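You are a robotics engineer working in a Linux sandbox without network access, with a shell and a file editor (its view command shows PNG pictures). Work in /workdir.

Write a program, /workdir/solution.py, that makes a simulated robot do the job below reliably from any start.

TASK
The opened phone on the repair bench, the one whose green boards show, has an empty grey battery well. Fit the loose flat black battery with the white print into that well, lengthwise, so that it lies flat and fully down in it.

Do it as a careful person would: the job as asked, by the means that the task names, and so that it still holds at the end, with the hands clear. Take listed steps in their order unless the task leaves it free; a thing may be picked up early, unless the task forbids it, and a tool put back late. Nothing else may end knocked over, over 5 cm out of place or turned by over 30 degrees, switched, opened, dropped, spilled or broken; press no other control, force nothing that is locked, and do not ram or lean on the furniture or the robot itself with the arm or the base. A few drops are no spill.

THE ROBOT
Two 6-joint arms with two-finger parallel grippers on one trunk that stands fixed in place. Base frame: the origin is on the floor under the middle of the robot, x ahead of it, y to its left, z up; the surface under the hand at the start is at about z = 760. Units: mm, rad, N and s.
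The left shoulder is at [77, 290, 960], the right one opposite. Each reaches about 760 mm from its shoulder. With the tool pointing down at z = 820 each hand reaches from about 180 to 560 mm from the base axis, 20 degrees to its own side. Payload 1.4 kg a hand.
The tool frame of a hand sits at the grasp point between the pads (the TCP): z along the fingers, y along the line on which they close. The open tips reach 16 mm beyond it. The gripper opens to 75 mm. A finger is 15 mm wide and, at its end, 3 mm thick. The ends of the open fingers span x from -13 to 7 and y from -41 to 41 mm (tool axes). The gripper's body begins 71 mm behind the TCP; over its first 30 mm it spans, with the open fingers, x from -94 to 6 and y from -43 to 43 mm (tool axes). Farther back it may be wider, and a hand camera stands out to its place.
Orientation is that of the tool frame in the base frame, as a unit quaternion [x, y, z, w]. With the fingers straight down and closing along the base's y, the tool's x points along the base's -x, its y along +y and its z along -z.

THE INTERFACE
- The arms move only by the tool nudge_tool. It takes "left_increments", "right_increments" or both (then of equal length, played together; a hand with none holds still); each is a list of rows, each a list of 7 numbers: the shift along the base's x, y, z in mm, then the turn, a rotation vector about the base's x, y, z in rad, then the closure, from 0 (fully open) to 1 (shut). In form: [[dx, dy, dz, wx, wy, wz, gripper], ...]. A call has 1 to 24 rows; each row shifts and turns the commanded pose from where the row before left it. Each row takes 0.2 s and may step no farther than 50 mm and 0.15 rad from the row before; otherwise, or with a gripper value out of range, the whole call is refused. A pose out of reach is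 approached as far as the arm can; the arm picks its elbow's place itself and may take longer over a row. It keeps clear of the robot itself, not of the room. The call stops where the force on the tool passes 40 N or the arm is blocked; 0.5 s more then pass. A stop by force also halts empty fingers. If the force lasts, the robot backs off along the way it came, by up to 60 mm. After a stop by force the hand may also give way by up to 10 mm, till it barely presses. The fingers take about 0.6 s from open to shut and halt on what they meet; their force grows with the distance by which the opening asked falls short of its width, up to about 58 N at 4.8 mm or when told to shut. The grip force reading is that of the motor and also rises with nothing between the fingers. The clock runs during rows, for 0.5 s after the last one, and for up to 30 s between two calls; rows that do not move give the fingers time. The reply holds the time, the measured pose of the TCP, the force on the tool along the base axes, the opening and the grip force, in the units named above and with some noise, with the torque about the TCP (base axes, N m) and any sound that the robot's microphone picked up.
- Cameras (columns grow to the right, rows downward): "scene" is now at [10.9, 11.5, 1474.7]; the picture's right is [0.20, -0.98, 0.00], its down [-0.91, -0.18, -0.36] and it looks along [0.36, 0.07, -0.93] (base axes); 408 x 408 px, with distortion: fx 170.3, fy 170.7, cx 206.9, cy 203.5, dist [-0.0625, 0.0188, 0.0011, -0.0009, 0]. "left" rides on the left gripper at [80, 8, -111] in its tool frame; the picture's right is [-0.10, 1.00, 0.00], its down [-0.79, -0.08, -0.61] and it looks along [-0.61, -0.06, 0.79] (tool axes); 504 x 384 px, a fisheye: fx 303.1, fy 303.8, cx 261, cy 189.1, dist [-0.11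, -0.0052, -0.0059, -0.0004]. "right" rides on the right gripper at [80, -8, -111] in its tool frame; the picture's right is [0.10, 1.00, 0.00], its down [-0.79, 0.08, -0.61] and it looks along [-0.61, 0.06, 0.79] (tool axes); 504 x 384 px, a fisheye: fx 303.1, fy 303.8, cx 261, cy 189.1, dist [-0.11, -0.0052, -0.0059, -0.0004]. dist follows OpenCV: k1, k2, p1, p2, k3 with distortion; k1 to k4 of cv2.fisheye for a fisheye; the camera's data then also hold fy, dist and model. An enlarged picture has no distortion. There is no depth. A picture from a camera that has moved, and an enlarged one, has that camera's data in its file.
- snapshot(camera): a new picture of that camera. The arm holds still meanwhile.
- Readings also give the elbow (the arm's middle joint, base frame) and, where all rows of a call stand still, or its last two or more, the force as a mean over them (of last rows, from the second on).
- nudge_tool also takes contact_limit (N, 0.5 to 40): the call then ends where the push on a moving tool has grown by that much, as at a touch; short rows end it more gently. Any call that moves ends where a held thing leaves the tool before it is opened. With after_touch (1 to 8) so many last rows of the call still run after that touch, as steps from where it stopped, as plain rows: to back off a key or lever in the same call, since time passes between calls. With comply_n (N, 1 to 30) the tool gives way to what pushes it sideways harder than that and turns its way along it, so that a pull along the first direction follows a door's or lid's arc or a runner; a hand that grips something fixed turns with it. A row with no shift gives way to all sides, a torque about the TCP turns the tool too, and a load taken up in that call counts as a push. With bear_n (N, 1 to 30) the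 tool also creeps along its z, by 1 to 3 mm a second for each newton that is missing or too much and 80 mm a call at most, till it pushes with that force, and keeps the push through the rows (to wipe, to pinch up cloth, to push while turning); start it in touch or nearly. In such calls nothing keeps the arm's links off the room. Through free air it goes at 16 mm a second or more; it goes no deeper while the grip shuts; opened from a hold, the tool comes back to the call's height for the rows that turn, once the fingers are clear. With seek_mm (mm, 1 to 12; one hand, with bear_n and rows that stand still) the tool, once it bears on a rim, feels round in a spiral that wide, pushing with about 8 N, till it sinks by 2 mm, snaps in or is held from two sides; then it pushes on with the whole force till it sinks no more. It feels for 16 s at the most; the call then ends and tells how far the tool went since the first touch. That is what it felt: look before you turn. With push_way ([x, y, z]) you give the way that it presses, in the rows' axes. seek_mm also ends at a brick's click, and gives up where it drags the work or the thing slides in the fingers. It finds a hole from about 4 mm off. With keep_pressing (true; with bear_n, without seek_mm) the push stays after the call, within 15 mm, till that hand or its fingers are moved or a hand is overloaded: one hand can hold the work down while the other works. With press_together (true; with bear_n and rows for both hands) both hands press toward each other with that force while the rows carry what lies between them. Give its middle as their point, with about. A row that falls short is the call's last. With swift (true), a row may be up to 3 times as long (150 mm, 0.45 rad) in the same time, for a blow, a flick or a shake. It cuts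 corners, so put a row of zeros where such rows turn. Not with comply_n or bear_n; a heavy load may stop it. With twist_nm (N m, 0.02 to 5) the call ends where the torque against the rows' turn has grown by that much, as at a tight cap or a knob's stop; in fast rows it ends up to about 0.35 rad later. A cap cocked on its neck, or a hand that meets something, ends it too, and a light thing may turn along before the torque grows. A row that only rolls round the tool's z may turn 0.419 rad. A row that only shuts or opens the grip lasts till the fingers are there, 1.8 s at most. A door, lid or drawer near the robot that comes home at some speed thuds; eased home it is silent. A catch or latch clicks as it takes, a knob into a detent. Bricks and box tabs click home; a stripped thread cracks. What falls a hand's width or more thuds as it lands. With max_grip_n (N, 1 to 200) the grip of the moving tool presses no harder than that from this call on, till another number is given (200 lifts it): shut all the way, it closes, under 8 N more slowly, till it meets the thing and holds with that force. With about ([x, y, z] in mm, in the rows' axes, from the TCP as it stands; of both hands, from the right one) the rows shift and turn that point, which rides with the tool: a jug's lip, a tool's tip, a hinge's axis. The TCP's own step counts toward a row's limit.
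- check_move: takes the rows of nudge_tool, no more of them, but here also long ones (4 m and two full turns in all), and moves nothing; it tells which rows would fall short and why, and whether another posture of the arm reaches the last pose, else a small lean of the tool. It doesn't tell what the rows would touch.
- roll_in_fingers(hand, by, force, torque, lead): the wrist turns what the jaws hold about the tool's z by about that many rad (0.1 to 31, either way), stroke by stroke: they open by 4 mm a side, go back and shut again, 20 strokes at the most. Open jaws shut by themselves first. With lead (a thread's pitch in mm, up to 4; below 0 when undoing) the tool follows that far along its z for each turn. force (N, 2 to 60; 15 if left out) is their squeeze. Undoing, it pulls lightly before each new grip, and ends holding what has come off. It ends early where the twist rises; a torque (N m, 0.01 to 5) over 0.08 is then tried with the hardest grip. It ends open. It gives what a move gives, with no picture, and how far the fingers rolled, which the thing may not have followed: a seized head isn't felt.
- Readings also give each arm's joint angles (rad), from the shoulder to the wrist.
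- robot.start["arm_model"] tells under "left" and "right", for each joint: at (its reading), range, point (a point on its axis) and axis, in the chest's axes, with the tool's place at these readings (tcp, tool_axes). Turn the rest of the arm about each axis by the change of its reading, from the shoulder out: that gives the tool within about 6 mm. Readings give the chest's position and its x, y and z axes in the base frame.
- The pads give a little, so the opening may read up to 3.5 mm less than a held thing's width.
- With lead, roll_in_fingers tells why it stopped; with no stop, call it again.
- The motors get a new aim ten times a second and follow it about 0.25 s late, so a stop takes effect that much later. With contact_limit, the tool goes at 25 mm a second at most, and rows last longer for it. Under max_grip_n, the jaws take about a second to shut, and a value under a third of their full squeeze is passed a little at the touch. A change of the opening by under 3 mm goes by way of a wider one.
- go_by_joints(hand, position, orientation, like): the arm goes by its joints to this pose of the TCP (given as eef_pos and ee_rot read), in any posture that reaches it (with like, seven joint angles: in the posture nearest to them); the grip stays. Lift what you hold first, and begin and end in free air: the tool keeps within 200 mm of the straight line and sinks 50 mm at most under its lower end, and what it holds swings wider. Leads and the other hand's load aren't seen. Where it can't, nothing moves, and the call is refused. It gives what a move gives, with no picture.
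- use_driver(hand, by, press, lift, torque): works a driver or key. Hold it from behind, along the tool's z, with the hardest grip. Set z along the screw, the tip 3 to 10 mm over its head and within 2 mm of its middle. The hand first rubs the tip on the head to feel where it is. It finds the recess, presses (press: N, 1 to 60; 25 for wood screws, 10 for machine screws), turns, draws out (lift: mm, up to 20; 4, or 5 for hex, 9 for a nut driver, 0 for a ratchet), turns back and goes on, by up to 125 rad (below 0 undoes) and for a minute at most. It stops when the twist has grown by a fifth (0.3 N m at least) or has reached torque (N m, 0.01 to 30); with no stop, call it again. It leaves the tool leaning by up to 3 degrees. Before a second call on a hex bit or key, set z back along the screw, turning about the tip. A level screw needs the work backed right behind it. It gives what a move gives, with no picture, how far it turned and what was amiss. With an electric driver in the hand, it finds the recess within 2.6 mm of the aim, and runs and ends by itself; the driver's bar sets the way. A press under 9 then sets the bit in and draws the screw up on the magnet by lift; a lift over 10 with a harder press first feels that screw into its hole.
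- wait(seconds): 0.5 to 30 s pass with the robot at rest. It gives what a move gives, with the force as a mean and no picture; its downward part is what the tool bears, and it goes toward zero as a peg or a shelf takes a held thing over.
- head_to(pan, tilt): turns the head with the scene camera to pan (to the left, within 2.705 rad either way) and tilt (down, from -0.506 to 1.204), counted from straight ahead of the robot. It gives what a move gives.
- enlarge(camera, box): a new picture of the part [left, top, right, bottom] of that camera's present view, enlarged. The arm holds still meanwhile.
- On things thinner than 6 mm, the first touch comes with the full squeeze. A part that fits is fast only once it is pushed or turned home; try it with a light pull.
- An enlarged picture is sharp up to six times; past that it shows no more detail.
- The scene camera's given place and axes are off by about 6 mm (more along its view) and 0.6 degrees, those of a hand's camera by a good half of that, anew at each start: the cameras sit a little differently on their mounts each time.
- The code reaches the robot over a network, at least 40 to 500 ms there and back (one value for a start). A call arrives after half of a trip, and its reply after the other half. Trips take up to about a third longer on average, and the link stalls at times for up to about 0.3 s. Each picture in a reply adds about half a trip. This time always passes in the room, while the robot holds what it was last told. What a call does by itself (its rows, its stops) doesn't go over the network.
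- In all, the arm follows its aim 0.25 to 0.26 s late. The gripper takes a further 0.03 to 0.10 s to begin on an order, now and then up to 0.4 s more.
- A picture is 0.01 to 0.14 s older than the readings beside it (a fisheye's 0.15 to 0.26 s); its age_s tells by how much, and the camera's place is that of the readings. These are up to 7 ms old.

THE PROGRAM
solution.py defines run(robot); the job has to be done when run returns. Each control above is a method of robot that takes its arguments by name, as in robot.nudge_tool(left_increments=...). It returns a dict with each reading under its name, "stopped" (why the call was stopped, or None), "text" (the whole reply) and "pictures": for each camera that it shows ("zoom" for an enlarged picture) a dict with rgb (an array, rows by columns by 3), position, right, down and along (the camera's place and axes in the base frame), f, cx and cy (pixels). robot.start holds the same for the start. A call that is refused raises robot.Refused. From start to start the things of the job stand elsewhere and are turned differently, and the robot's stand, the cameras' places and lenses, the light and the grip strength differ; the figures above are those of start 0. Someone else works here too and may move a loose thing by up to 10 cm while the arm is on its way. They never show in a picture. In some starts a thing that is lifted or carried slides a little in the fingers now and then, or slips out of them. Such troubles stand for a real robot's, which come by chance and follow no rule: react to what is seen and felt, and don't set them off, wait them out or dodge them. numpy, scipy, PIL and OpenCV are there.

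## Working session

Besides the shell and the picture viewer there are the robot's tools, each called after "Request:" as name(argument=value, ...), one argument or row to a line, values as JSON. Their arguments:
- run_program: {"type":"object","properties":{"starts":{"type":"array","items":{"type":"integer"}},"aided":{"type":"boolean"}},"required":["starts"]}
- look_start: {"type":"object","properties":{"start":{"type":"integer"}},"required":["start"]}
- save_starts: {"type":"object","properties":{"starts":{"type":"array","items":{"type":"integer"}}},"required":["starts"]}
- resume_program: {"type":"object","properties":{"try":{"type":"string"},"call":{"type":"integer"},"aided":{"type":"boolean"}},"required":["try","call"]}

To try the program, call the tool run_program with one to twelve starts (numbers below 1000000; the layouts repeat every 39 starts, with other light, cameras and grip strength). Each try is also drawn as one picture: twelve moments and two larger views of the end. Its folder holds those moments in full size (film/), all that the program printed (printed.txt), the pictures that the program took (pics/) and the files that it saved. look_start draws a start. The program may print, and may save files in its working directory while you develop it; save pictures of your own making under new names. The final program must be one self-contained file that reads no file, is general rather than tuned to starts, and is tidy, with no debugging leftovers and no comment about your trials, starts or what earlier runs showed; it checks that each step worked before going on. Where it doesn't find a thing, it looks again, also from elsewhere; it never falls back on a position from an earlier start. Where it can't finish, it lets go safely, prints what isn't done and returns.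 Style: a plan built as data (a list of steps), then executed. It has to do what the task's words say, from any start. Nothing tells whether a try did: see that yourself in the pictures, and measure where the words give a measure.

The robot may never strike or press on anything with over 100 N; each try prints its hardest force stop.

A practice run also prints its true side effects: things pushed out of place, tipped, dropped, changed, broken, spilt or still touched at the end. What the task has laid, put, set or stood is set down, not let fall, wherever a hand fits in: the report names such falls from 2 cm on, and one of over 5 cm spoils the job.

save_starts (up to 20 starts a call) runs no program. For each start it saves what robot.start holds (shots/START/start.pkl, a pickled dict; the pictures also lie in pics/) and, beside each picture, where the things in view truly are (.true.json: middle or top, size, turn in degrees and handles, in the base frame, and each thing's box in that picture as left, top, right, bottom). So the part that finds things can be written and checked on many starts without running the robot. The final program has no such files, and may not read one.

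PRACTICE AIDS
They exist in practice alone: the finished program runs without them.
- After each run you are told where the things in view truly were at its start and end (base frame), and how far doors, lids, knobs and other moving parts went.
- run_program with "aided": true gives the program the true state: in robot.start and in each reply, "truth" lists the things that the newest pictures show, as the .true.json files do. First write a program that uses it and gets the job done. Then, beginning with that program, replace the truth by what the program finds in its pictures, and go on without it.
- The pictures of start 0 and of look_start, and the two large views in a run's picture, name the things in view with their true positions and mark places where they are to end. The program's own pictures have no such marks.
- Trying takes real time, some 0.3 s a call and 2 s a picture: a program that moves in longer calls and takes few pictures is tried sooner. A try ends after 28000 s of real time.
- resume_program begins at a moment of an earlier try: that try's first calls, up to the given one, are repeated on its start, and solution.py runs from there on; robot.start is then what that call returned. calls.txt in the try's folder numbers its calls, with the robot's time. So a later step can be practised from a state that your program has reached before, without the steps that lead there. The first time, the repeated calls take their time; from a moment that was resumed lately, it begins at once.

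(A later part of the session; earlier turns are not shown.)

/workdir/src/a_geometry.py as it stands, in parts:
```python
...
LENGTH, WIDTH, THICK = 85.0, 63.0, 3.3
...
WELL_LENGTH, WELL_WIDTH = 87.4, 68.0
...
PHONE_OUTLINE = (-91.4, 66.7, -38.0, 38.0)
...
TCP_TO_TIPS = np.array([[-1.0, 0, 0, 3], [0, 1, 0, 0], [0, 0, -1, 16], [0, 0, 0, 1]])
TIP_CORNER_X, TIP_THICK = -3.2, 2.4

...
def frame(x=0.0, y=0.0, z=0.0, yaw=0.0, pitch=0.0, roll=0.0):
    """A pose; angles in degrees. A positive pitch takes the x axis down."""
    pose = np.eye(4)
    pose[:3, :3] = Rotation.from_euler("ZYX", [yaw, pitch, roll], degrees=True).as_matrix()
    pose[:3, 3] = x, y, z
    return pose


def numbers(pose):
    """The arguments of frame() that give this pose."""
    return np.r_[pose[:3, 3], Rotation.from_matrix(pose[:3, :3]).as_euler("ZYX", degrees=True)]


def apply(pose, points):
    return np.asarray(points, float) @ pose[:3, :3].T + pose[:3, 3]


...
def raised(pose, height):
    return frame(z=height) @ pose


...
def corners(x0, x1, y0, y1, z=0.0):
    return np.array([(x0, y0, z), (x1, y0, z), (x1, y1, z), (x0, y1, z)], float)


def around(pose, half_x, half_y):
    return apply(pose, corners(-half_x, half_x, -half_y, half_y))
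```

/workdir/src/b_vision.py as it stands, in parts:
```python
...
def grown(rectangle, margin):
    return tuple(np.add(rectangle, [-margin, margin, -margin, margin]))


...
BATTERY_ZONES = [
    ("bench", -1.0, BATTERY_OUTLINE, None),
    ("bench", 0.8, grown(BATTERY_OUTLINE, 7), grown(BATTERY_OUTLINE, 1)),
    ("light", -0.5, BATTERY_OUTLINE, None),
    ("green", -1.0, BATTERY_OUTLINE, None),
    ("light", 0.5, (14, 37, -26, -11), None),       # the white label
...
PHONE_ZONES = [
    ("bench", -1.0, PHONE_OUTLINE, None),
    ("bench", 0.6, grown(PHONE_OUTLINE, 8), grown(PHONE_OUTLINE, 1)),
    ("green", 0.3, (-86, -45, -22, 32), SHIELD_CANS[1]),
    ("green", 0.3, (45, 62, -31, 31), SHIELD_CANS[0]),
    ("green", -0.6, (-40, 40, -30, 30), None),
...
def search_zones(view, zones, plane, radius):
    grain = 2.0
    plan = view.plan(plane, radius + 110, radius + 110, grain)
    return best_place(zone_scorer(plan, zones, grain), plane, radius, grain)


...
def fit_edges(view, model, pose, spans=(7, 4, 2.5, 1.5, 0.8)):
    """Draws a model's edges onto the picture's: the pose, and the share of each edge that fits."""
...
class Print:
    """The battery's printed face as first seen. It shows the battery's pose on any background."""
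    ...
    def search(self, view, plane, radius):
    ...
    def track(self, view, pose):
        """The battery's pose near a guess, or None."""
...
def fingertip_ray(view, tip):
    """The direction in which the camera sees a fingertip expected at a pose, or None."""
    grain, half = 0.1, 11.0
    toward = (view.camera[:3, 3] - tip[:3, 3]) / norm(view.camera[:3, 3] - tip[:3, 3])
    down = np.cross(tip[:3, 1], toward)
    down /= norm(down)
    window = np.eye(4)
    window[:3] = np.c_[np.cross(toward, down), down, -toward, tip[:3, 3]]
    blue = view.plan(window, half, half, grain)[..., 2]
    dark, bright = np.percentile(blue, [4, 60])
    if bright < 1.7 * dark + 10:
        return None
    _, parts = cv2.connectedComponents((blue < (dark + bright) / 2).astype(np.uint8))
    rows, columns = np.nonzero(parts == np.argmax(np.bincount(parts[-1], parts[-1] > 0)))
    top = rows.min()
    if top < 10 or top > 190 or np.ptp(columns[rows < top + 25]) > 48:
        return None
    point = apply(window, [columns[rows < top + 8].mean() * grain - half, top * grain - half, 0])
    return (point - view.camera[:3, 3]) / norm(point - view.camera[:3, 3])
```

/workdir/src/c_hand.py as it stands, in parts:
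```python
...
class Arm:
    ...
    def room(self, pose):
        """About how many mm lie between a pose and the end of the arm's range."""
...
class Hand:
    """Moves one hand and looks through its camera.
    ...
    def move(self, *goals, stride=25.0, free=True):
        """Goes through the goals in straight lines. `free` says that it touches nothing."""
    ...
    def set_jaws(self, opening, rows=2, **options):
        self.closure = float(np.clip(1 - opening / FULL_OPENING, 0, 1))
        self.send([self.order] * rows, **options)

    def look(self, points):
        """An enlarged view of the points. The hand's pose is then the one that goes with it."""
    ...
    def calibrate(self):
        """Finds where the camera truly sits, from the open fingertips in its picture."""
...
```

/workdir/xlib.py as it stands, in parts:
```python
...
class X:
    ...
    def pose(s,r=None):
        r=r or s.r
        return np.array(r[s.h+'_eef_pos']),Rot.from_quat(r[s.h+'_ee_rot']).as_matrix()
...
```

View /workdir/v/a.png

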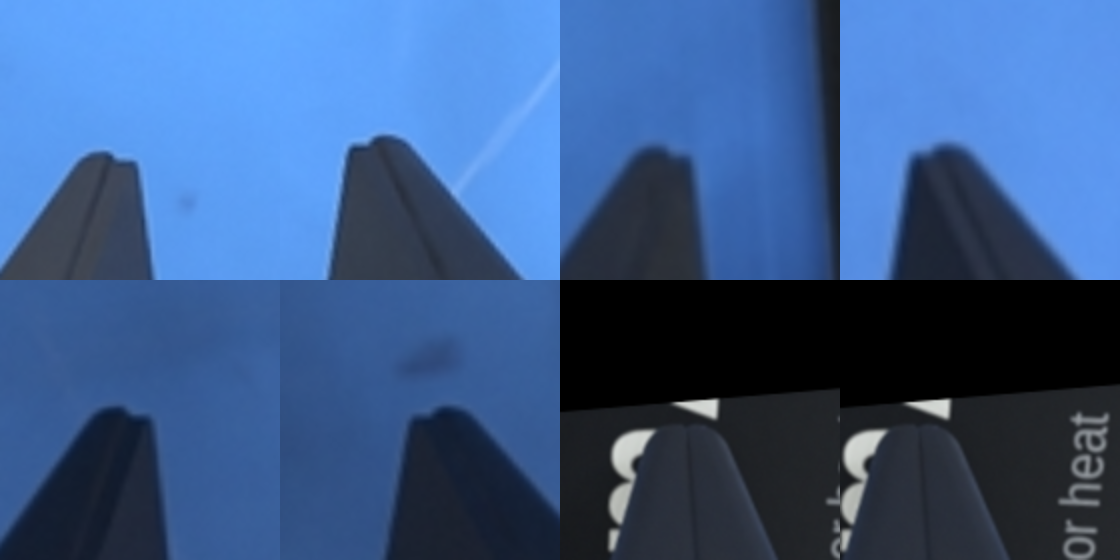

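```bash
cd /workdir; sed -i 's/np.ptp(columns\[rows < top + 25\]) > 48/not 30 < np.ptp(columns[rows < top + 25]) < 62/; s/columns\[rows < top + 8\].mean()/columns[rows < top + 4].mean()/' src/b_vision.py; sed -i 's/TIP_CORNER_X, TIP_THICK = -3.2, 2.4/TIP_CORNER_X, TIP_THICK = -3.2, 4.4/' src/a_geometry.py
cat > src/x1.py <<'E'
import pickle
np.set_printoptions(precision=2,suppress=True,linewidth=200)
def truth(robot):
    return {t['name']:t for t in robot.start['truth']}
def run(robot):
    T=truth(robot);b=T['fitted battery'];w=T['phone battery well']
    L=Hand(robot,'left');H=Hand(robot,'right')
    L.move(frame(260,380,980))
    B=frame(*b['centre'][:2],763.3,b['yaw'])
    opts=[frame(z=-THICK,yaw=f,pitch=-10) for f in(0,180)]
    G=max(opts,key=lambda g:H.arm.room(B@g));flip=frame(yaw=numbers(G)[3])
    pr=None
    def see(radius=0):
        nonlocal B,pr
        v=H.look(around(B,55+radius,45+radius))
        if radius:
            s,p=search_zones(v,BATTERY_ZONES,frame(*B[:3,3]),radius);B,sh=fit_edges(v,battery_edges,p)
        elif pr is None:
            B,sh=fit_edges(v,battery_edges,B);print(sh);pr=Print(v,B)
        else:
            p=pr.track(v,B)
            if p is None: s,p=pr.search(v,B,15);p=pr.track(v,p)
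            B=p
        print('B',numbers(B),'tips in B',numbers(inv(B@flip)@H.pose),'F',H.force,H.opening)
    for h in (70,25):
        H.move(raised(B@G,h),stride=25 if h>50 else 10);print('cal',H.calibrate(),H.mount_error)
        robot.wait(seconds=3);see(110)
    see()
    for h in (8,):
        H.move(raised(B@G,h),stride=6);see()
    H.move(raised(B@G,-3),stride=5,free=False);see()
    H.set_jaws(0,rows=8,max_grip_n=30);see()
    rel=inv(H.pose)@B
    H.move(raised(H.pose,30),stride=10);B=H.pose@rel;see()
    robot.wait(seconds=5);see()
    rel=inv(H.pose)@B
    P=frame(*w['top'][:2],760,135)
    E=frame(LENGTH/2,0,-THICK)
    def goal(W,gap,z,al=12): return W@frame(WELL_LENGTH/2-gap,0,z,pitch=al)@inv(rel@flip@E)
    wf=max([frame(),frame(yaw=180)],key=lambda f:H.arm.room(goal(P@f,5,5)))
    def both(tag,search=False):
        nonlocal B,P,rel
        v=H.look(apply(P,corners(*grown(PHONE_OUTLINE,30 if search else 10))))
        if search: s,P=search_zones(v,PHONE_ZONES,frame(*P[:2,3],765),40);P=P@frame(z=-5);print(s)
        P,sh=fit_edges(v,phone_edges,P)
        B0=H.pose@rel;B=pr.track(v,B0)
        if B is None: s,p=pr.search(v,B0,25);B=pr.track(v,p)
        rel=inv(H.pose)@B
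        print(tag,'P',numbers(P),'E',numbers(inv(P@wf)@B@flip@E),'tips',numbers(inv(P@wf)@H.pose)[:3],'inhand',numbers(inv(B@flip)@H.pose),'F',H.force,sh.min().round(1),sh.mean().round(2))
    H.move(goal(P@wf,5,25));both('a',True)
    for k in range(2):
        H.move(goal(P@wf,5,12),stride=6);both('hover')
    H.move(goal(P@wf,5,5),stride=4);both('low')
    H.move(goal(P@wf,5,0.5),stride=4,free=False);both('floor')
    def slide(dx,dy=0,dz=0):
        H.move(frame(*((P@wf)[:3,:3]@[dx,dy,dz]))@H.pose,stride=2,free=False)
    for k in range(3):
        slide(3);both('slide')
    for k in range(3):
        slide(0,0,-2);both('down')
    H.set_jaws(70,rows=4);both('open')
    H.move(raised(H.pose,20),stride=10);rel=inv(H.pose)@B;both('up')
    print('B in P',numbers(inv(P)@B))
E
cat src/a_geometry.py src/b_vision.py src/c_hand.py src/x1.py > solution.py
```

```text
(no output)
```

Request:
run_program(
  starts=[3],
  aided=true,
)

```text
start 3: the program crashed; ended at 42 s after 21 calls; force stops 0; side effects: none; picture: runs/009_start3/film.png
truly, at the start (base frame, mm): fitted battery middle [437.0, -150.0, 762.0], turned 156.0 degrees; phone battery well top [373.0, 65.0, 762.0], turned 135.0 degrees; opened phone middle [382.0, 57.0, 763.0], turned 135.0 degrees; steel parts dish middle [481.0, 163.0, 768.0], turned 135.0 degrees; flux tin lid middle [343.0, 315.0, 776.0], turned 135.0 degrees; flux tin middle [343.0, 315.0, 768.0], turned 135.0 degrees; nylon spudger middle [429.0, 316.0, 762.0], turned 137.0 degrees; straight tweezers leg middle [537.0, 208.0, 764.0], turned to -0.0 degrees (shut 0.0, open 2.0); straight tweezers middle [529.0, 216.0, 761.0], turned 133.0 degrees; SIM card tray middle [509.0, 296.0, 764.0], turned 136.0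 degrees; yellow screen cloth middle [582.0, 70.0, 761.0]; opening pick middle [449.0, 363.0, 763.0], turned -175.0 degrees; SIM card tray middle [532.0, 307.0, 764.0], turned 138.0 degrees; opening pick middle [495.0, 367.0, 763.0], turned 135.0 degrees; speaker module middle [394.0, 415.0, 765.0], turned 125.0 degrees; SIM card tray middle [551.0, 321.0, 764.0], turned 124.0 degrees
truly, at the end (base frame, mm): fitted battery middle [420.0, -97.0, 762.0], turned 151.0 degrees; phone battery well top [373.0, 65.0, 762.0], turned 135.0 degrees; opened phone middle [382.0, 57.0, 763.0], turned 135.0 degrees; steel parts dish middle [481.0, 163.0, 768.0], turned 135.0 degrees; yellow screen cloth middle [582.0, 70.0, 761.0]; glass dish middle [247.0, 445.0, 775.0], turned 135.0 degrees; flux tin lid middle [343.0, 315.0, 776.0], turned 135.0 degrees; flux tin middle [343.0, 315.0, 768.0], turned 135.0 degrees; suction cup middle [350.0, 487.0, 781.0], turned 165.0 degrees; speaker module middle [394.0, 415.0, 765.0], turned 125.0 degrees; straight tweezers leg middle [537.0, 208.0, 764.0], turned to -0.0 degrees (shut 0.0, open 2.0); straight tweezers middle [529.0, 216.0, 761.0], turned 133.0 degrees; cracked screen glass middle [672.0, -71.0, 769.0], turned -134.0 degrees; cracked phone middle [672.0, -71.0, 764.0], turned -134.0 degrees; battery tester middle [159.0, 513.0, 767.0], turned 135.0 degrees; camera module middle [421.0, 431.0, 765.0], turned 155.0 degrees
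truly, parts that move: straight tweezers leg turns from 0 (shut) to 2 (open) degrees: -0 at the start, -0 to -0 on the way, -0 at the end; battery test button slides from 0 (shut) to 2 (open) mm: -0 at the start, -0 to -0 on the way, -0 at the end
cal True [-1.78  1.83  2.62]
B [ 439.62 -143.16  764.08  156.06    0.63   -2.06] tips in B [-0.08 -4.79 66.12  0.55 -9.35 -1.93] F [-2.9 -2.3 -0.3] 74.8
cal True [-1.78  1.83  2.62]
B [ 437.78 -143.31  763.66  156.02    0.75   -2.08] tips in B [ 1.32  1.8  22.64  0.25 -9.69 -0.05] F [-0.6 -0.2  2.1] 74.8
[1. 1. 1. 1.]
B [ 437.79 -143.07  764.06  156.11    0.86   -2.38] tips in B [ 1.32  1.61 22.09  0.21 -9.56 -0.38] F [-0.6 -0.2  2.1] 74.8
B [ 437.3  -143.71  764.44  156.13    0.95   -2.37] tips in B [ -0.05   2.36   5.74   0.19 -10.16   0.27] F [0.1 0.4 1.7] 74.8
B [ 437.91 -145.9   764.14  155.83    0.96   -2.34] tips in B [-1.3   2.1  -1.98  0.16 -9.79  0.2 ] F [1.2 0.6 5.3] 74.7
B [ 438.67 -143.63  763.95  156.51    1.01   -2.38] tips in B [-0.17  0.03 -1.94 -0.64 -9.91  0.32] F [ 2.2 -0.1  3.7] 62.2
B [ 436.61 -144.71  790.92  156.42    0.4    -1.94] tips in B [-0.15  0.03 -1.94 -0.65 -9.93  0.31] F [-1.2  0.3 -1.9] 62.2
B [ 437.17 -144.68  791.44  156.4     0.47   -2.01] tips in B [-0.15  0.03 -1.94 -0.65 -9.92  0.31] F [-1.2  0.3 -1.9] 62.2
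1.3667552471160889
Traceback (most recent call last):
  File "solution.py", line 629, in run
    H.move(goal(P@wf,5,25));both('a',True)
                            ~~~~^^^^^^^^^^
  File "solution.py", line 627, in both
    rel=inv(H.pose)@B
        ~~~~~~~~~~~^~
ValueError: matmul: Input operand 1 does not have enough dimensions (has 0, gufunc core with signature (n?,k),(k,m?)->(n?,m?) requires 1)
```

```bash
cd /workdir; tail -5 runs/009_start3/calls.txt; cat > src/dbg.py <<'E'

np.set_printoptions(precision=2,suppress=True,linewidth=200)
_read=Hand.read
def _r(self,reply):
    extra=[l for l in reply['text'].split('\n') if not l.startswith(('left_','right_','time_s','chest','head pan','left joints','right joints'))]
    if extra or reply['stopped']: print('   !!',reply['time_s'],reply['stopped'],extra)
    _read(self,reply)
Hand.read=_r
E
cat src/a_geometry.py src/b_vision.py src/c_hand.py src/dbg.py src/x1.py > solution.py
```

```text
17 32.0 s enlarge
18 38.3 s wait
19 38.4 s enlarge
20 41.5 s nudge_tool
21 41.5 s enlarge
```

Request:
run_program(
  starts=[3],
  aided=true,
)

```text
start 3: the program ran to its end; ended at 70 s after 45 calls; force stops 0; side effects: none; picture: runs/010_start3/film.png
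truly, at the start (base frame, mm): fitted battery middle [437.0, -150.0, 762.0], turned 156.0 degrees; phone battery well top [373.0, 65.0, 762.0], turned 135.0 degrees; opened phone middle [382.0, 57.0, 763.0], turned 135.0 degrees; steel parts dish middle [481.0, 163.0, 768.0], turned 135.0 degrees; flux tin lid middle [343.0, 315.0, 776.0], turned 135.0 degrees; flux tin middle [343.0, 315.0, 768.0], turned 135.0 degrees; nylon spudger middle [429.0, 316.0, 762.0], turned 137.0 degrees; straight tweezers leg middle [537.0, 208.0, 764.0], turned to -0.0 degrees (shut 0.0, open 2.0); straight tweezers middle [529.0, 216.0, 761.0], turned 133.0 degrees; SIM card tray middle [509.0, 296.0, 764.0], turned 136.0 degrees; yellow screen cloth middle [582.0, 70.0, 761.0]; opening pick middle [449.0, 363.0, 763.0], turned -175.0 degrees; SIM card tray middle [532.0, 307.0, 764.0], turned 138.0 degrees; opening pick middle [495.0, 367.0, 763.0], turned 135.0 degrees; speaker module middle [394.0, 415.0, 765.0], turned 125.0 degrees; SIM card tray middle [551.0, 321.0, 764.0], turned 124.0 degrees
truly, at the end (base frame, mm): fitted battery middle [372.0, 67.0, 766.0], turned 135.0 degrees; phone battery well top [373.0, 65.0, 762.0], turned 135.0 degrees; opened phone middle [382.0, 56.0, 763.0], turned 135.0 degrees; steel parts dish middle [481.0, 163.0, 768.0], turned 135.0 degrees; yellow screen cloth middle [582.0, 70.0, 761.0]; straight tweezers leg middle [537.0, 208.0, 764.0], turned to -0.0 degrees (shut 0.0, open 2.0); straight tweezers middle [529.0, 216.0, 761.0], turned 133.0 degrees; glass dish middle [247.0, 445.0, 775.0], turned 135.0 degrees; flux tin lid middle [343.0, 315.0, 776.0], turned 135.0 degrees; flux tin middle [343.0, 315.0, 768.0], turned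 135.0 degrees; suction cup middle [350.0, 487.0, 781.0], turned 165.0 degrees; nylon spudger middle [429.0, 316.0, 762.0], turned 137.0 degrees; speaker module middle [394.0, 415.0, 765.0], turned 125.0 degrees; SIM card tray middle [509.0, 296.0, 764.0], turned 136.0 degrees; battery tester middle [159.0, 513.0, 767.0], turned 135.0 degrees; camera module middle [421.0, 431.0, 765.0], turned 155.0 degrees
truly, parts that move: straight tweezers leg turns from 0 (shut) to 2 (open) degrees: -0 at the start, -0 to -0 on the way, -0 at the end; battery test button slides from 0 (shut) to 2 (open) mm: -0 at the start, -0 to -0 on the way, -0 at the end

a P [368.86  76.94 763.64 134.95  -1.23  -2.36] E [47.28 -5.47 21.95 -0.15 10.62 -2.24] tips [ 6.22 -5.27 30.94] inhand [  0.48   0.04  -2.03  -0.45 -10.01   0.28] F [-5.3 -6.  -0.9] 0.0 0.71
hover P [369.22  76.92 764.45 135.01  -1.24  -2.62] E [36.13 -1.46  9.83 -0.09 11.9  -0.49] tips [-4.74 -1.35 19.73] inhand [  0.46   0.04  -2.03  -0.45 -10.     0.3 ] F [ 4.3  3.5 -1.7] 0.7 0.94
hover P [371.41  74.85 764.81 134.8   -1.23  -2.66] E [36.15 -1.8   8.78  0.06 11.88 -0.16] tips [-4.74 -1.79 18.7 ] inhand [ 0.45  0.05 -2.02 -0.45 -9.99  0.3 ] F [ 3.4  2.9 -1.6] 0.7 0.94
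low P [371.16  75.64 763.96 134.83  -1.26  -2.71] E [39.18  2.59  7.69  0.04 11.9   0.84] tips [-1.7   2.61 17.58] inhand [ 0.45  0.06 -2.05 -0.44 -9.99  0.3 ] F [ 0.5  1.5 -0.1] 0.5 0.91
floor P [369.3   76.22 763.76 135.04  -1.25  -2.58] E [39.11  1.46  2.61  0.13 11.9   0.7 ] tips [-1.75  1.41 12.54] inhand [ 0.47  0.06 -2.01 -0.44 -9.95  0.3 ] F [-1.6 -1.8  1.5] 0.5 0.93
slide P [370.72  74.94 763.68 134.83  -1.26  -2.53] E [39.01  1.42  2.62  0.38 11.94  0.75] tips [-1.83  1.18 12.54] inhand [ 0.48  0.05 -2.04 -0.46 -9.93  0.29] F [1.8 2.1 2.5] 0.5 0.93
slide P [370.97  74.77 764.23 134.83  -1.22  -2.58] E [39.17  1.31  2.65  0.31 12.16  0.79] tips [-1.63  1.12 12.75] inhand [ 0.48  0.05 -2.03 -0.45 -9.89  0.29] F [4.  4.2 2. ] 0.5 0.93
slide P [371.15  74.72 764.32 134.83  -1.19  -2.56] E [39.47  1.17  2.9   0.31 12.42  1.23] tips [-1.29  0.97 13.18] inhand [ 0.48  0.05 -2.03 -0.45 -9.87  0.29] F [ 1.8  3.2 -0.2] 0.5 0.93
down P [370.98  75.07 764.11 134.83  -1.23  -2.57] E [39.56  1.11  2.93  0.32 11.26  1.42] tips [-1.42  0.9  12.38] inhand [ 0.46  0.05 -2.03 -0.48 -8.61  0.3 ] F [3.7 3.7 1.4] 0.5 0.93
down P [370.51  75.4  763.85 134.87  -1.21  -2.55] E [39.62  1.06  2.92  0.31 11.09  1.42] tips [-1.41  0.87 12.25] inhand [ 0.45  0.07 -2.04 -0.47 -8.43  0.3 ] F [2.2 2.6 2.4] 0.6 0.93
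down P [369.83  75.87 763.8  134.98  -1.2   -2.54] E [39.64  1.01  2.93  0.31 10.88  1.44] tips [-1.41  0.79 12.1 ] inhand [ 0.45  0.04 -2.05 -0.48 -8.21  0.29] F [2.6 1.9 2.5] 0.6 0.93
open P [369.58  75.78 764.19 134.97  -1.21  -2.5 ] E [39.98  0.87  2.3   0.19  2.92  0.18] tips [-1.48 -1.42  9.2 ] inhand [ 0.73 -2.13  1.48 -0.58 -0.23  1.21] F [-1.5 -1.   0.8] 0.8 0.95
up P [369.78  76.78 765.02 135.    -1.2   -2.44] E [39.98  0.89  2.35  0.21  2.96  0.26] tips [-1.46 -2.65 28.13] inhand [-0.23 -3.27 20.32 -0.58 -0.27  1.15] F [-1.2 -1.4 -1.9] 0.8 0.98
B in P [ 2.29 -0.72  7.84  0.21 -2.96 -0.26]
```

```bash
cd /workdir && ls -la . src runs && cat src/a_geometry.py src/b_vision.py
```

```text
.:
total 124
drwxr-xr-x  8 agent agent  4096 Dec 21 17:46 .
drwxr-xr-x 22 root  root   4096 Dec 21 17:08 ..
-rw-r--r--  1 agent agent  1012 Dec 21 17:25 geo.py
-rw-r--r--  1 agent agent  1271 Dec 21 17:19 kin.py
-rw-r--r--  1 agent agent   615 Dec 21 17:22 mont.py
drwxr-xr-x  2 agent agent  4096 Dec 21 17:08 pics
drwxr-xr-x 10 agent agent  4096 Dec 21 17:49 runs
drwxr-xr-x 41 agent agent  4096 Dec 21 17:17 shots
-rw-r--r--  1 agent agent 30227 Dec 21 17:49 solution.py
drwxr-xr-x  2 agent agent  4096 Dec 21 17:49 src
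drwxr-xr-x  3 agent agent  4096 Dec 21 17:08 start0
-rw-r--r--  1 agent agent  1056 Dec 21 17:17 t1.py
-rw-r--r--  1 agent agent   984 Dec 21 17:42 t10.py
-rw-r--r--  1 agent agent   965 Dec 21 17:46 t11.py
-rw-r--r--  1 agent agent   458 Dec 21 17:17 t2.py
-rw-r--r--  1 agent agent  1030 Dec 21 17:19 t3.py
-rw-r--r--  1 agent agent   526 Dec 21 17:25 t4.py
-rw-r--r--  1 agent agent  2576 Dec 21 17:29 t5.py
-rw-r--r--  1 agent agent  3720 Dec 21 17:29 t6.py
-rw-r--r--  1 agent agent   964 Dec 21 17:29 t7.py
-rw-r--r--  1 agent agent  1429 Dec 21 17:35 t8.py
-rw-r--r--  1 agent agent  1909 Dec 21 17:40 t9.py
drwxr-xr-x  2 agent agent  4096 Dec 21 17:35 v
-rw-r--r--  1 agent agent  1769 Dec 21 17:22 xlib.py

runs:
total 40
drwxr-xr-x 10 agent agent 4096 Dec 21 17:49 .
drwxr-xr-x  8 agent agent 4096 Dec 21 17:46 ..
drwxr-xr-x  4 agent agent 4096 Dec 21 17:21 003_start0
drwxr-xr-x  4 agent agent 4096 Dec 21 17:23 004_start0
drwxr-xr-x  4 agent agent 4096 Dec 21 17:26 005_start0
drwxr-xr-x  4 agent agent 4096 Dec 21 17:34 006_start2
drwxr-xr-x  4 agent agent 4096 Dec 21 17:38 007_start9
drwxr-xr-x  4 agent agent 4096 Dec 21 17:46 008_start3
drwxr-xr-x  4 agent agent 4096 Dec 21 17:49 009_start3
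drwxr-xr-x  4 agent agent 4096 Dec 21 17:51 010_start3

src:
total 48
drwxr-xr-x 2 agent agent  4096 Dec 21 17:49 .
drwxr-xr-x 8 agent agent  4096 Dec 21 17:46 ..
-rw-r--r-- 1 agent agent  2866 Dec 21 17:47 a_geometry.py
-rw-r--r-- 1 agent agent 14757 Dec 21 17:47 b_vision.py
-rw-r--r-- 1 agent agent  9327 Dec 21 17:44 c_hand.py
-rw-r--r-- 1 agent agent   367 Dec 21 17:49 dbg.py
-rw-r--r-- 1 agent agent  2910 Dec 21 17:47 x1.py
"""Fit the loose battery into the empty well of the opened phone.

The arms are soft and their readings are off, so every fine move is worked out from a
hand camera's picture, as the pose of one thing against another. The battery is gripped
across its width and tipped so that its far end goes into the well first. It is slid up
to the well's end wall, which squares it, and is then let down flat.

Poses are 4 x 4 matrices in the base frame, in mm. A hand's pose is that of the point
midway between its fingertips: x away from its camera, y across the jaws, z up the fingers.
"""
import cv2
import numpy as np
from numpy.linalg import inv, norm
from scipy.ndimage import gaussian_filter1d, map_coordinates
from scipy.optimize import least_squares
from scipy.spatial.transform import Rotation

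BENCH_Z = 760.0

# The battery, from the middle of its printed face; x runs along it.
LENGTH, WIDTH, THICK = 85.0, 63.0, 3.3

# The phone, from the bench under the middle of its well; x runs toward the small board.
WELL_LENGTH, WELL_WIDTH = 87.4, 68.0
FLOOR_Z, BOARD_Z, RIM_Z = 1.9, 5.2, 6.8
PHONE_OUTLINE = (-91.4, 66.7, -38.0, 38.0)
SHIELD_CANS = [(48.15, 58.4, -8.15, 8.15), (-79.0, -56.5, -8.25, 24.2)]
CAN_Z = 5.3

# The gripper.
FULL_OPENING = 75.0
TCP_TO_TIPS = np.array([[-1.0, 0, 0, 3], [0, 1, 0, 0], [0, 0, -1, 16], [0, 0, 0, 1]])
TIP_CORNER_X, TIP_THICK = -3.2, 4.4


class Trouble(Exception):
    """A step did not do what it should."""


# ---------------------------------------------------------------- geometry

def frame(x=0.0, y=0.0, z=0.0, yaw=0.0, pitch=0.0, roll=0.0):
    """A pose; angles in degrees. A positive pitch takes the x axis down."""
    pose = np.eye(4)
    pose[:3, :3] = Rotation.from_euler("ZYX", [yaw, pitch, roll], degrees=True).as_matrix()
    pose[:3, 3] = x, y, z
    return pose


def numbers(pose):
    """The arguments of frame() that give this pose."""
    return np.r_[pose[:3, 3], Rotation.from_matrix(pose[:3, :3]).as_euler("ZYX", degrees=True)]


def apply(pose, points):
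    return np.asarray(points, float) @ pose[:3, :3].T + pose[:3, 3]


def step_between(start, end):
    """The shift and the rotation vector, in base axes, from one pose to another."""
    turn = Rotation.from_matrix(end[:3, :3] @ start[:3, :3].T).as_rotvec()
    return np.r_[end[:3, 3] - start[:3, 3], turn]


def stepped(pose, step):
    moved = np.eye(4)
    moved[:3, :3] = cv2.Rodrigues(np.array(step[3:], float))[0] @ pose[:3, :3]
    moved[:3, 3] = pose[:3, 3] + step[:3]
    return moved


def raised(pose, height):
    return frame(z=height) @ pose


def wrapped(degrees):
    return (degrees + 180.0) % 360.0 - 180.0


def corners(x0, x1, y0, y1, z=0.0):
    return np.array([(x0, y0, z), (x1, y0, z), (x1, y1, z), (x0, y1, z)], float)


def around(pose, half_x, half_y):
    return apply(pose, corners(-half_x, half_x, -half_y, half_y))


# ---------------------------------------------------------------- pictures

def pixels_of(camera, points):
    """Where points of the base frame show in a camera's own, distorted picture."""
    local = (points - camera["position"]) @ np.array([camera[k] for k in ("right", "down", "along")]).T
    aside = np.hypot(local[:, 0], local[:, 1]) + 1e-9
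    angle = np.minimum(np.arctan2(aside, local[:, 2]), 1.1)
    if camera["model"] == "fisheye":
        radius = angle * (1 + camera["dist"][0] * angle ** 2 + camera["dist"][1] * angle ** 4)
    else:
        radius = np.tan(angle)
        radius = radius * (1 + camera["dist"][0] * radius ** 2 + camera["dist"][1] * radius ** 4)
    return local[:, :2] * (camera["f"] * radius / aside)[:, None] + [camera["cx"], camera["cy"]]


def enlarged(robot, name, camera, points):
    """An enlarged picture that holds the given points."""
    pixels = pixels_of(camera, points)
    size = np.array(camera["rgb"].shape[1::-1])
    low = np.clip(pixels.min(0), 0, size - 40)
    high = np.clip(pixels.max(0), low + 40, size)
    reply = robot.enlarge(camera=name, box=[int(v) for v in (*low, *high)])
    return View(reply["pictures"]["zoom"])


class View:
    """An undistorted picture with the pose of its camera."""

    def __init__(self, picture):
        self.rgb = np.asarray(picture["rgb"], np.float32)
        self.camera = np.eye(4)
        self.camera[:3, :3] = Rotation.from_matrix(
            np.array([picture[k] for k in ("right", "down", "along")]).T).as_matrix()
        self.camera[:3, 3] = picture["position"]
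        self.focal = picture["f"]
        self.centre = np.array([picture["cx"], picture["cy"]])

    def project(self, points):
        local = (points - self.camera[:3, 3]) @ self.camera[:3, :3]
        return local[..., :2] / np.maximum(local[..., 2:], 1.0) * self.focal + self.centre

    def pixels_per_mm(self, pose):
        return self.focal / norm(pose[:3, 3] - self.camera[:3, 3])

    def eye_in(self, pose):
        return apply(inv(pose), self.camera[:3, 3])

    def plan(self, pose, half_x, half_y, grain):
        """The xy plane of a pose as seen from straight above: x in columns, y in rows."""
        columns, rows = (grain * np.arange(-round(h / grain), round(h / grain) + 1) for h in (half_x, half_y))
        x, y = np.meshgrid(columns, rows)
        pixels = self.project(apply(pose, np.stack([x, y, 0 * x], -1))).astype(np.float32)
        blur = 0.4 * grain * self.pixels_per_mm(pose)
        rgb = cv2.GaussianBlur(self.rgb, (0, 0), blur) if blur > 0.6 else self.rgb
        return cv2.remap(rgb, pixels[..., 0], pixels[..., 1], cv2.INTER_LINEAR)


def refined(pose, misfit, scatter):
    """The nearby pose with the least misfit (pixels); what the picture leaves open stays."""
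    scale = np.array([1, 1, 1, 0.01, 0.01, 0.01])
    stay = scatter * np.array([0.01, 0.01, 0.05, 0.05, 0.05, 0.01])
    solved = least_squares(lambda v: np.r_[misfit(stepped(pose, v * scale)), v * stay], np.zeros(6),
                           loss="cauchy", f_scale=scatter, max_nfev=30)
    return stepped(pose, solved.x * scale)


# ---------------------------------------------------------------- coarse search

def looks(plan):
    """How far each pixel is bare bench, green board or something light, each from 0 to 1."""
    red, green, blue = np.moveaxis(plan, -1, 0)
    unit = np.percentile(np.r_[(blue - red)[blue > red + 40], 40], 60)
    bench = np.clip(((blue - red) / unit - 0.22) / 0.25, 0, 1)
    return {
        "bench": bench,
        "green": np.clip((green - np.maximum(red, blue - 8)) / (0.07 * unit), 0, 1) * (red < 0.8 * green) * (1 - bench),
        "light": np.clip((np.minimum(red, blue) / unit - 0.3) / 0.5, 0, 1) * (1 - bench),
    }


def turned(image, yaw):
    middle = (image.shape[0] - 1) / 2
    return cv2.warpAffine(image, cv2.getRotationMatrix2D((middle, middle), -yaw, 1), image.shape[::-1])


def zone_scorer(plan, zones, grain):
    """Scores places for a thing given as zones: (look, weight, rectangle, hole in it or None)."""
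    maps = looks(plan)
    half = int(max(np.hypot(*np.abs(np.reshape(z[2], (2, 2))).max(1)) for z in zones) / grain) + 2
    x, y = np.meshgrid(*[grain * np.arange(-half, half + 1)] * 2)

    def cover(x0, x1, y0, y1):
        return (np.clip(np.minimum(x - x0, x1 - x) / grain + 0.5, 0, 1)
                * np.clip(np.minimum(y - y0, y1 - y) / grain + 0.5, 0, 1))

    kernels = {}
    for look, weight, rectangle, hole in zones:
        area = cover(*rectangle) - (cover(*hole) if hole else 0)
        kernels[look] = kernels.get(look, 0) + (weight * area / area.sum()).astype(np.float32)
    return lambda yaw: sum(cv2.filter2D(maps[look].astype(np.float32), -1, turned(kernel, yaw),
                                        borderType=cv2.BORDER_CONSTANT) for look, kernel in kernels.items())


def best_place(scorer, plane, radius, grain):
    """The best score within a radius of a plane's origin, over all turns, and its pose."""
    def best_at(yaw):
        scores = scorer(yaw)
        x, y = np.meshgrid(*[grain * (np.arange(n) - (n - 1) / 2) for n in scores.shape[::-1]])
        peak = np.argmax(np.where(np.hypot(x, y) <= radius, scores, -np.inf))
        return float(scores.flat[peak]), x.flat[peak], y.flat[peak], yaw

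    rough = max(best_at(yaw) for yaw in range(0, 360, 6))
    score, x, y, yaw = max(best_at(rough[3] + change) for change in np.arange(-3, 3.1, 1.5))
    return score, plane @ frame(x, y, yaw=yaw)


def grown(rectangle, margin):
    return tuple(np.add(rectangle, [-margin, margin, -margin, margin]))


BATTERY_OUTLINE = (-LENGTH / 2, LENGTH / 2, -WIDTH / 2, WIDTH / 2)
BATTERY_ZONES = [
    ("bench", -1.0, BATTERY_OUTLINE, None),
    ("bench", 0.8, grown(BATTERY_OUTLINE, 7), grown(BATTERY_OUTLINE, 1)),
    ("light", -0.5, BATTERY_OUTLINE, None),
    ("green", -1.0, BATTERY_OUTLINE, None),
    ("light", 0.5, (14, 37, -26, -11), None),       # the white label
]
PHONE_ZONES = [
    ("bench", -1.0, PHONE_OUTLINE, None),
    ("bench", 0.6, grown(PHONE_OUTLINE, 8), grown(PHONE_OUTLINE, 1)),
    ("green", 0.3, (-86, -45, -22, 32), SHIELD_CANS[1]),
    ("green", 0.3, (45, 62, -31, 31), SHIELD_CANS[0]),
    ("green", -0.6, (-40, 40, -30, 30), None),
    ("light", 0.3, SHIELD_CANS[0], None),
    ("light", 0.3, SHIELD_CANS[1], None),
]


def search_zones(view, zones, plane, radius):
    grain = 2.0
    plan = view.plan(plane, radius + 110, radius + 110, grain)
    return best_place(zone_scorer(plan, zones, grain), plane, radius, grain)


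# ---------------------------------------------------------------- fine poses from edges

BLUE, LIGHT = np.array([-1, 0, 1], np.float32), np.array([0.6, 0.3, 0.1], np.float32)


def sides(rectangle, inset, spacing):
    """For each side of a rectangle: points along it (at z = 0) and its outward direction."""
    points = corners(*rectangle)
    for start, end in zip(points, np.roll(points, -1, 0)):
        length = norm(end - start)
        along = (end - start) / length
        stations = np.linspace(inset, length - inset, max(4, int(length / spacing)))
        yield start + stations[:, None] * along, np.array([along[1], -along[0], 0])


def outline_edges(rectangle, low, high, inset, eye):
    """A block's outline against the bench: a side that faces the eye ends at its foot."""
    for points, outward in sides(rectangle, inset, 4.0):
        faces_eye = (eye - points[0]) @ outward > 0
        yield points + [0, 0, low if faces_eye else high], outward, BLUE


def battery_edges(eye, fine):
    return list(outline_edges(BATTERY_OUTLINE, 0.4 - THICK, -0.4, 4, eye))


def phone_edges(eye, fine):
    edges = list(outline_edges(PHONE_OUTLINE, 0.3, 6.1, 13, eye))
    if fine:
        for can in SHIELD_CANS:
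            edges += [(points + [0, 0, CAN_Z], -outward, LIGHT) for points, outward in sides(can, 1.5, 1.3)]
    return edges


def edge_points(view, pose, edges, span):
    """For each model point the nearest clear edge: point, pixel, normal, number of the edge."""
    found = []
    for number, (points, bright_way, colour) in enumerate(edges):
        image = view.rgb @ colour
        pixels = view.project(apply(pose, points))
        along = (pixels[-1] - pixels[0]) / (norm(pixels[-1] - pixels[0]) + 1e-9)
        normal = np.array([-along[1], along[0]])
        normal *= np.sign((view.project(apply(pose, points[0] + bright_way)) - pixels[0]) @ normal)
        offsets = np.arange(-span, span + 0.1, 0.25)
        probes = pixels[:, None] + offsets[:, None] * normal
        profile = np.mean([map_coordinates(image, (probes + k * along)[..., ::-1].transpose(2, 0, 1),
                                           order=1, cval=np.nan) for k in (-1, 0, 1)], 0)
        slope = 4 * gaussian_filter1d(profile, 3, axis=1, order=1, mode="nearest")
        for point, pixel, row in zip(points, pixels, slope):
            k = int(np.argmax(np.nan_to_num(row)))
            if np.isfinite(row).all() and 0 < k < len(row) - 1 and row[k] > 5:
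                between = 0.5 * (row[k - 1] - row[k + 1]) / (row[k - 1] - 2 * row[k] + row[k + 1] - 1e-9)
                found.append(np.r_[point, pixel + (offsets[k] + 0.25 * between) * normal, normal, number])
    return np.array(found).reshape(-1, 8)


def fit_edges(view, model, pose, spans=(7, 4, 2.5, 1.5, 0.8)):
    """Draws a model's edges onto the picture's: the pose, and the share of each edge that fits."""
    for span_mm in spans:
        edges = model(view.eye_in(pose), span_mm < 3)
        span = max(2.5, span_mm * view.pixels_per_mm(pose))
        found = edge_points(view, pose, edges, span)
        if len(found) < 15:
            return pose, np.zeros(len(model(view.eye_in(pose), True)))

        def misfit(trial):
            return np.sum((view.project(apply(trial, found[:, :3])) - found[:, 3:5]) * found[:, 5:7], 1)

        pose = refined(pose, misfit, span / 6)
    close = np.abs(misfit(pose)) < max(0.8, 0.35 * view.pixels_per_mm(pose))
    counts = np.bincount(found[close, 7].astype(int), minlength=len(edges))
    return pose, counts / [len(points) for points, _, _ in edges]


# ---------------------------------------------------------------- the battery's print

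class Print:
    """The battery's printed face as first seen. It shows the battery's pose on any background."""

    GRAIN, PATCH = 0.25, 22

    def __init__(self, view, pose):
        self.face = self.detail(view.plan(pose, LENGTH / 2 - 1.5, WIDTH / 2 - 1.5, self.GRAIN), 10)
        self.small = self.detail(view.plan(pose, LENGTH / 2 - 2, WIDTH / 2 - 2, 1.0), 7)
        across, down = (cv2.Sobel(cv2.GaussianBlur(self.face, (0, 0), 1.5), -1, *d) for d in ((1, 0), (0, 1)))
        self.spots, p = [], self.PATCH
        for row in range(p, self.face.shape[0] - p, p):
            for column in range(p, self.face.shape[1] - p, p):
                slopes = np.stack([g[row - p:row + p + 1, column - p:column + p + 1].ravel() for g in (across, down)])
                self.spots.append((np.linalg.eigvalsh(slopes @ slopes.T)[0], row, column))
        strongest = max(self.spots)[0]
        self.spots = [(row, column) for strength, row, column in self.spots if strength > 0.03 * strongest]

    @staticmethod
    def detail(plan, width):
        grey = plan @ LIGHT
        return cv2.GaussianBlur(grey, (0, 0), 0.9) - cv2.GaussianBlur(grey, (0, 0), width)

    def search(self, view, plane, radius):
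        plan = self.detail(view.plan(plane, radius + 52, radius + 52, 1.0), 7)
        rows, columns = ((105 - n) // 2 for n in self.small.shape)
        pattern = np.pad(self.small - self.small.mean(), ((rows,), (columns,)))
        inside = np.pad(np.ones_like(self.small), ((rows,), (columns,)))

        def scorer(yaw):
            power = cv2.matchTemplate(plan ** 2, turned(inside, yaw), cv2.TM_CCORR)
            match = cv2.matchTemplate(plan, turned(pattern, yaw), cv2.TM_CCORR)
            return match / (norm(pattern) * np.sqrt(np.maximum(power, 25 * self.small.size)))

        return best_place(scorer, plane, radius, 1.0)

    def track(self, view, pose):
        """The battery's pose near a guess, or None."""
        p, middle = self.PATCH, (np.array(self.face.shape[::-1]) - 1) / 2
        for reach in (24, 8, 4):
            plan = self.detail(view.plan(pose, *((middle + reach) * self.GRAIN), self.GRAIN), 10)
            points, seen = [], []
            for row, column in self.spots:
                scores = cv2.matchTemplate(plan[row - p:row + p + 1 + 2 * reach, column - p:column + p + 1 + 2 * reach],
                                           self.face[row - p:row + p + 1, column - p:column + p + 1],
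                                           cv2.TM_CCOEFF_NORMED)
                _, best, _, (x, y) = cv2.minMaxLoc(scores)
                if best > 0.55 and 0 < min(x, y) and max(x, y) < 2 * reach:
                    between = [0.5 * (a - c) / (a - 2 * b + c - 1e-9)
                               for a, b, c in (scores[y, x - 1:x + 2], scores[y - 1:y + 2, x])]
                    points.append(np.r_[([column, row] - middle) * self.GRAIN, 0])
                    seen.append(points[-1] + np.r_[(np.array([x, y]) + between - reach) * self.GRAIN, 0])
            if len(points) < 12:
                return None
            pixels = view.project(apply(pose, seen))

            def misfit(trial):
                return (view.project(apply(trial, points)) - pixels).ravel()

            pose = refined(pose, misfit, reach / 12)
        close = norm(misfit(pose).reshape(-1, 2), axis=1) < max(0.6, 0.25 * view.pixels_per_mm(pose))
        return pose if close.sum() >= max(12, 0.3 * len(self.spots)) else None


# ---------------------------------------------------------------- the fingertips

def fingertip_ray(view, tip):
    """The direction in which the camera sees a fingertip expected at a pose, or None."""
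    grain, half = 0.1, 11.0
    toward = (view.camera[:3, 3] - tip[:3, 3]) / norm(view.camera[:3, 3] - tip[:3, 3])
    down = np.cross(tip[:3, 1], toward)
    down /= norm(down)
    window = np.eye(4)
    window[:3] = np.c_[np.cross(toward, down), down, -toward, tip[:3, 3]]
    blue = view.plan(window, half, half, grain)[..., 2]
    dark, bright = np.percentile(blue, [4, 60])
    if bright < 1.7 * dark + 10:
        return None
    _, parts = cv2.connectedComponents((blue < (dark + bright) / 2).astype(np.uint8))
    rows, columns = np.nonzero(parts == np.argmax(np.bincount(parts[-1], parts[-1] > 0)))
    top = rows.min()
    if top < 10 or top > 190 or not 30 < np.ptp(columns[rows < top + 25]) < 62:
        return None
    point = apply(window, [columns[rows < top + 4].mean() * grain - half, top * grain - half, 0])
    return (point - view.camera[:3, 3]) / norm(point - view.camera[:3, 3])
```

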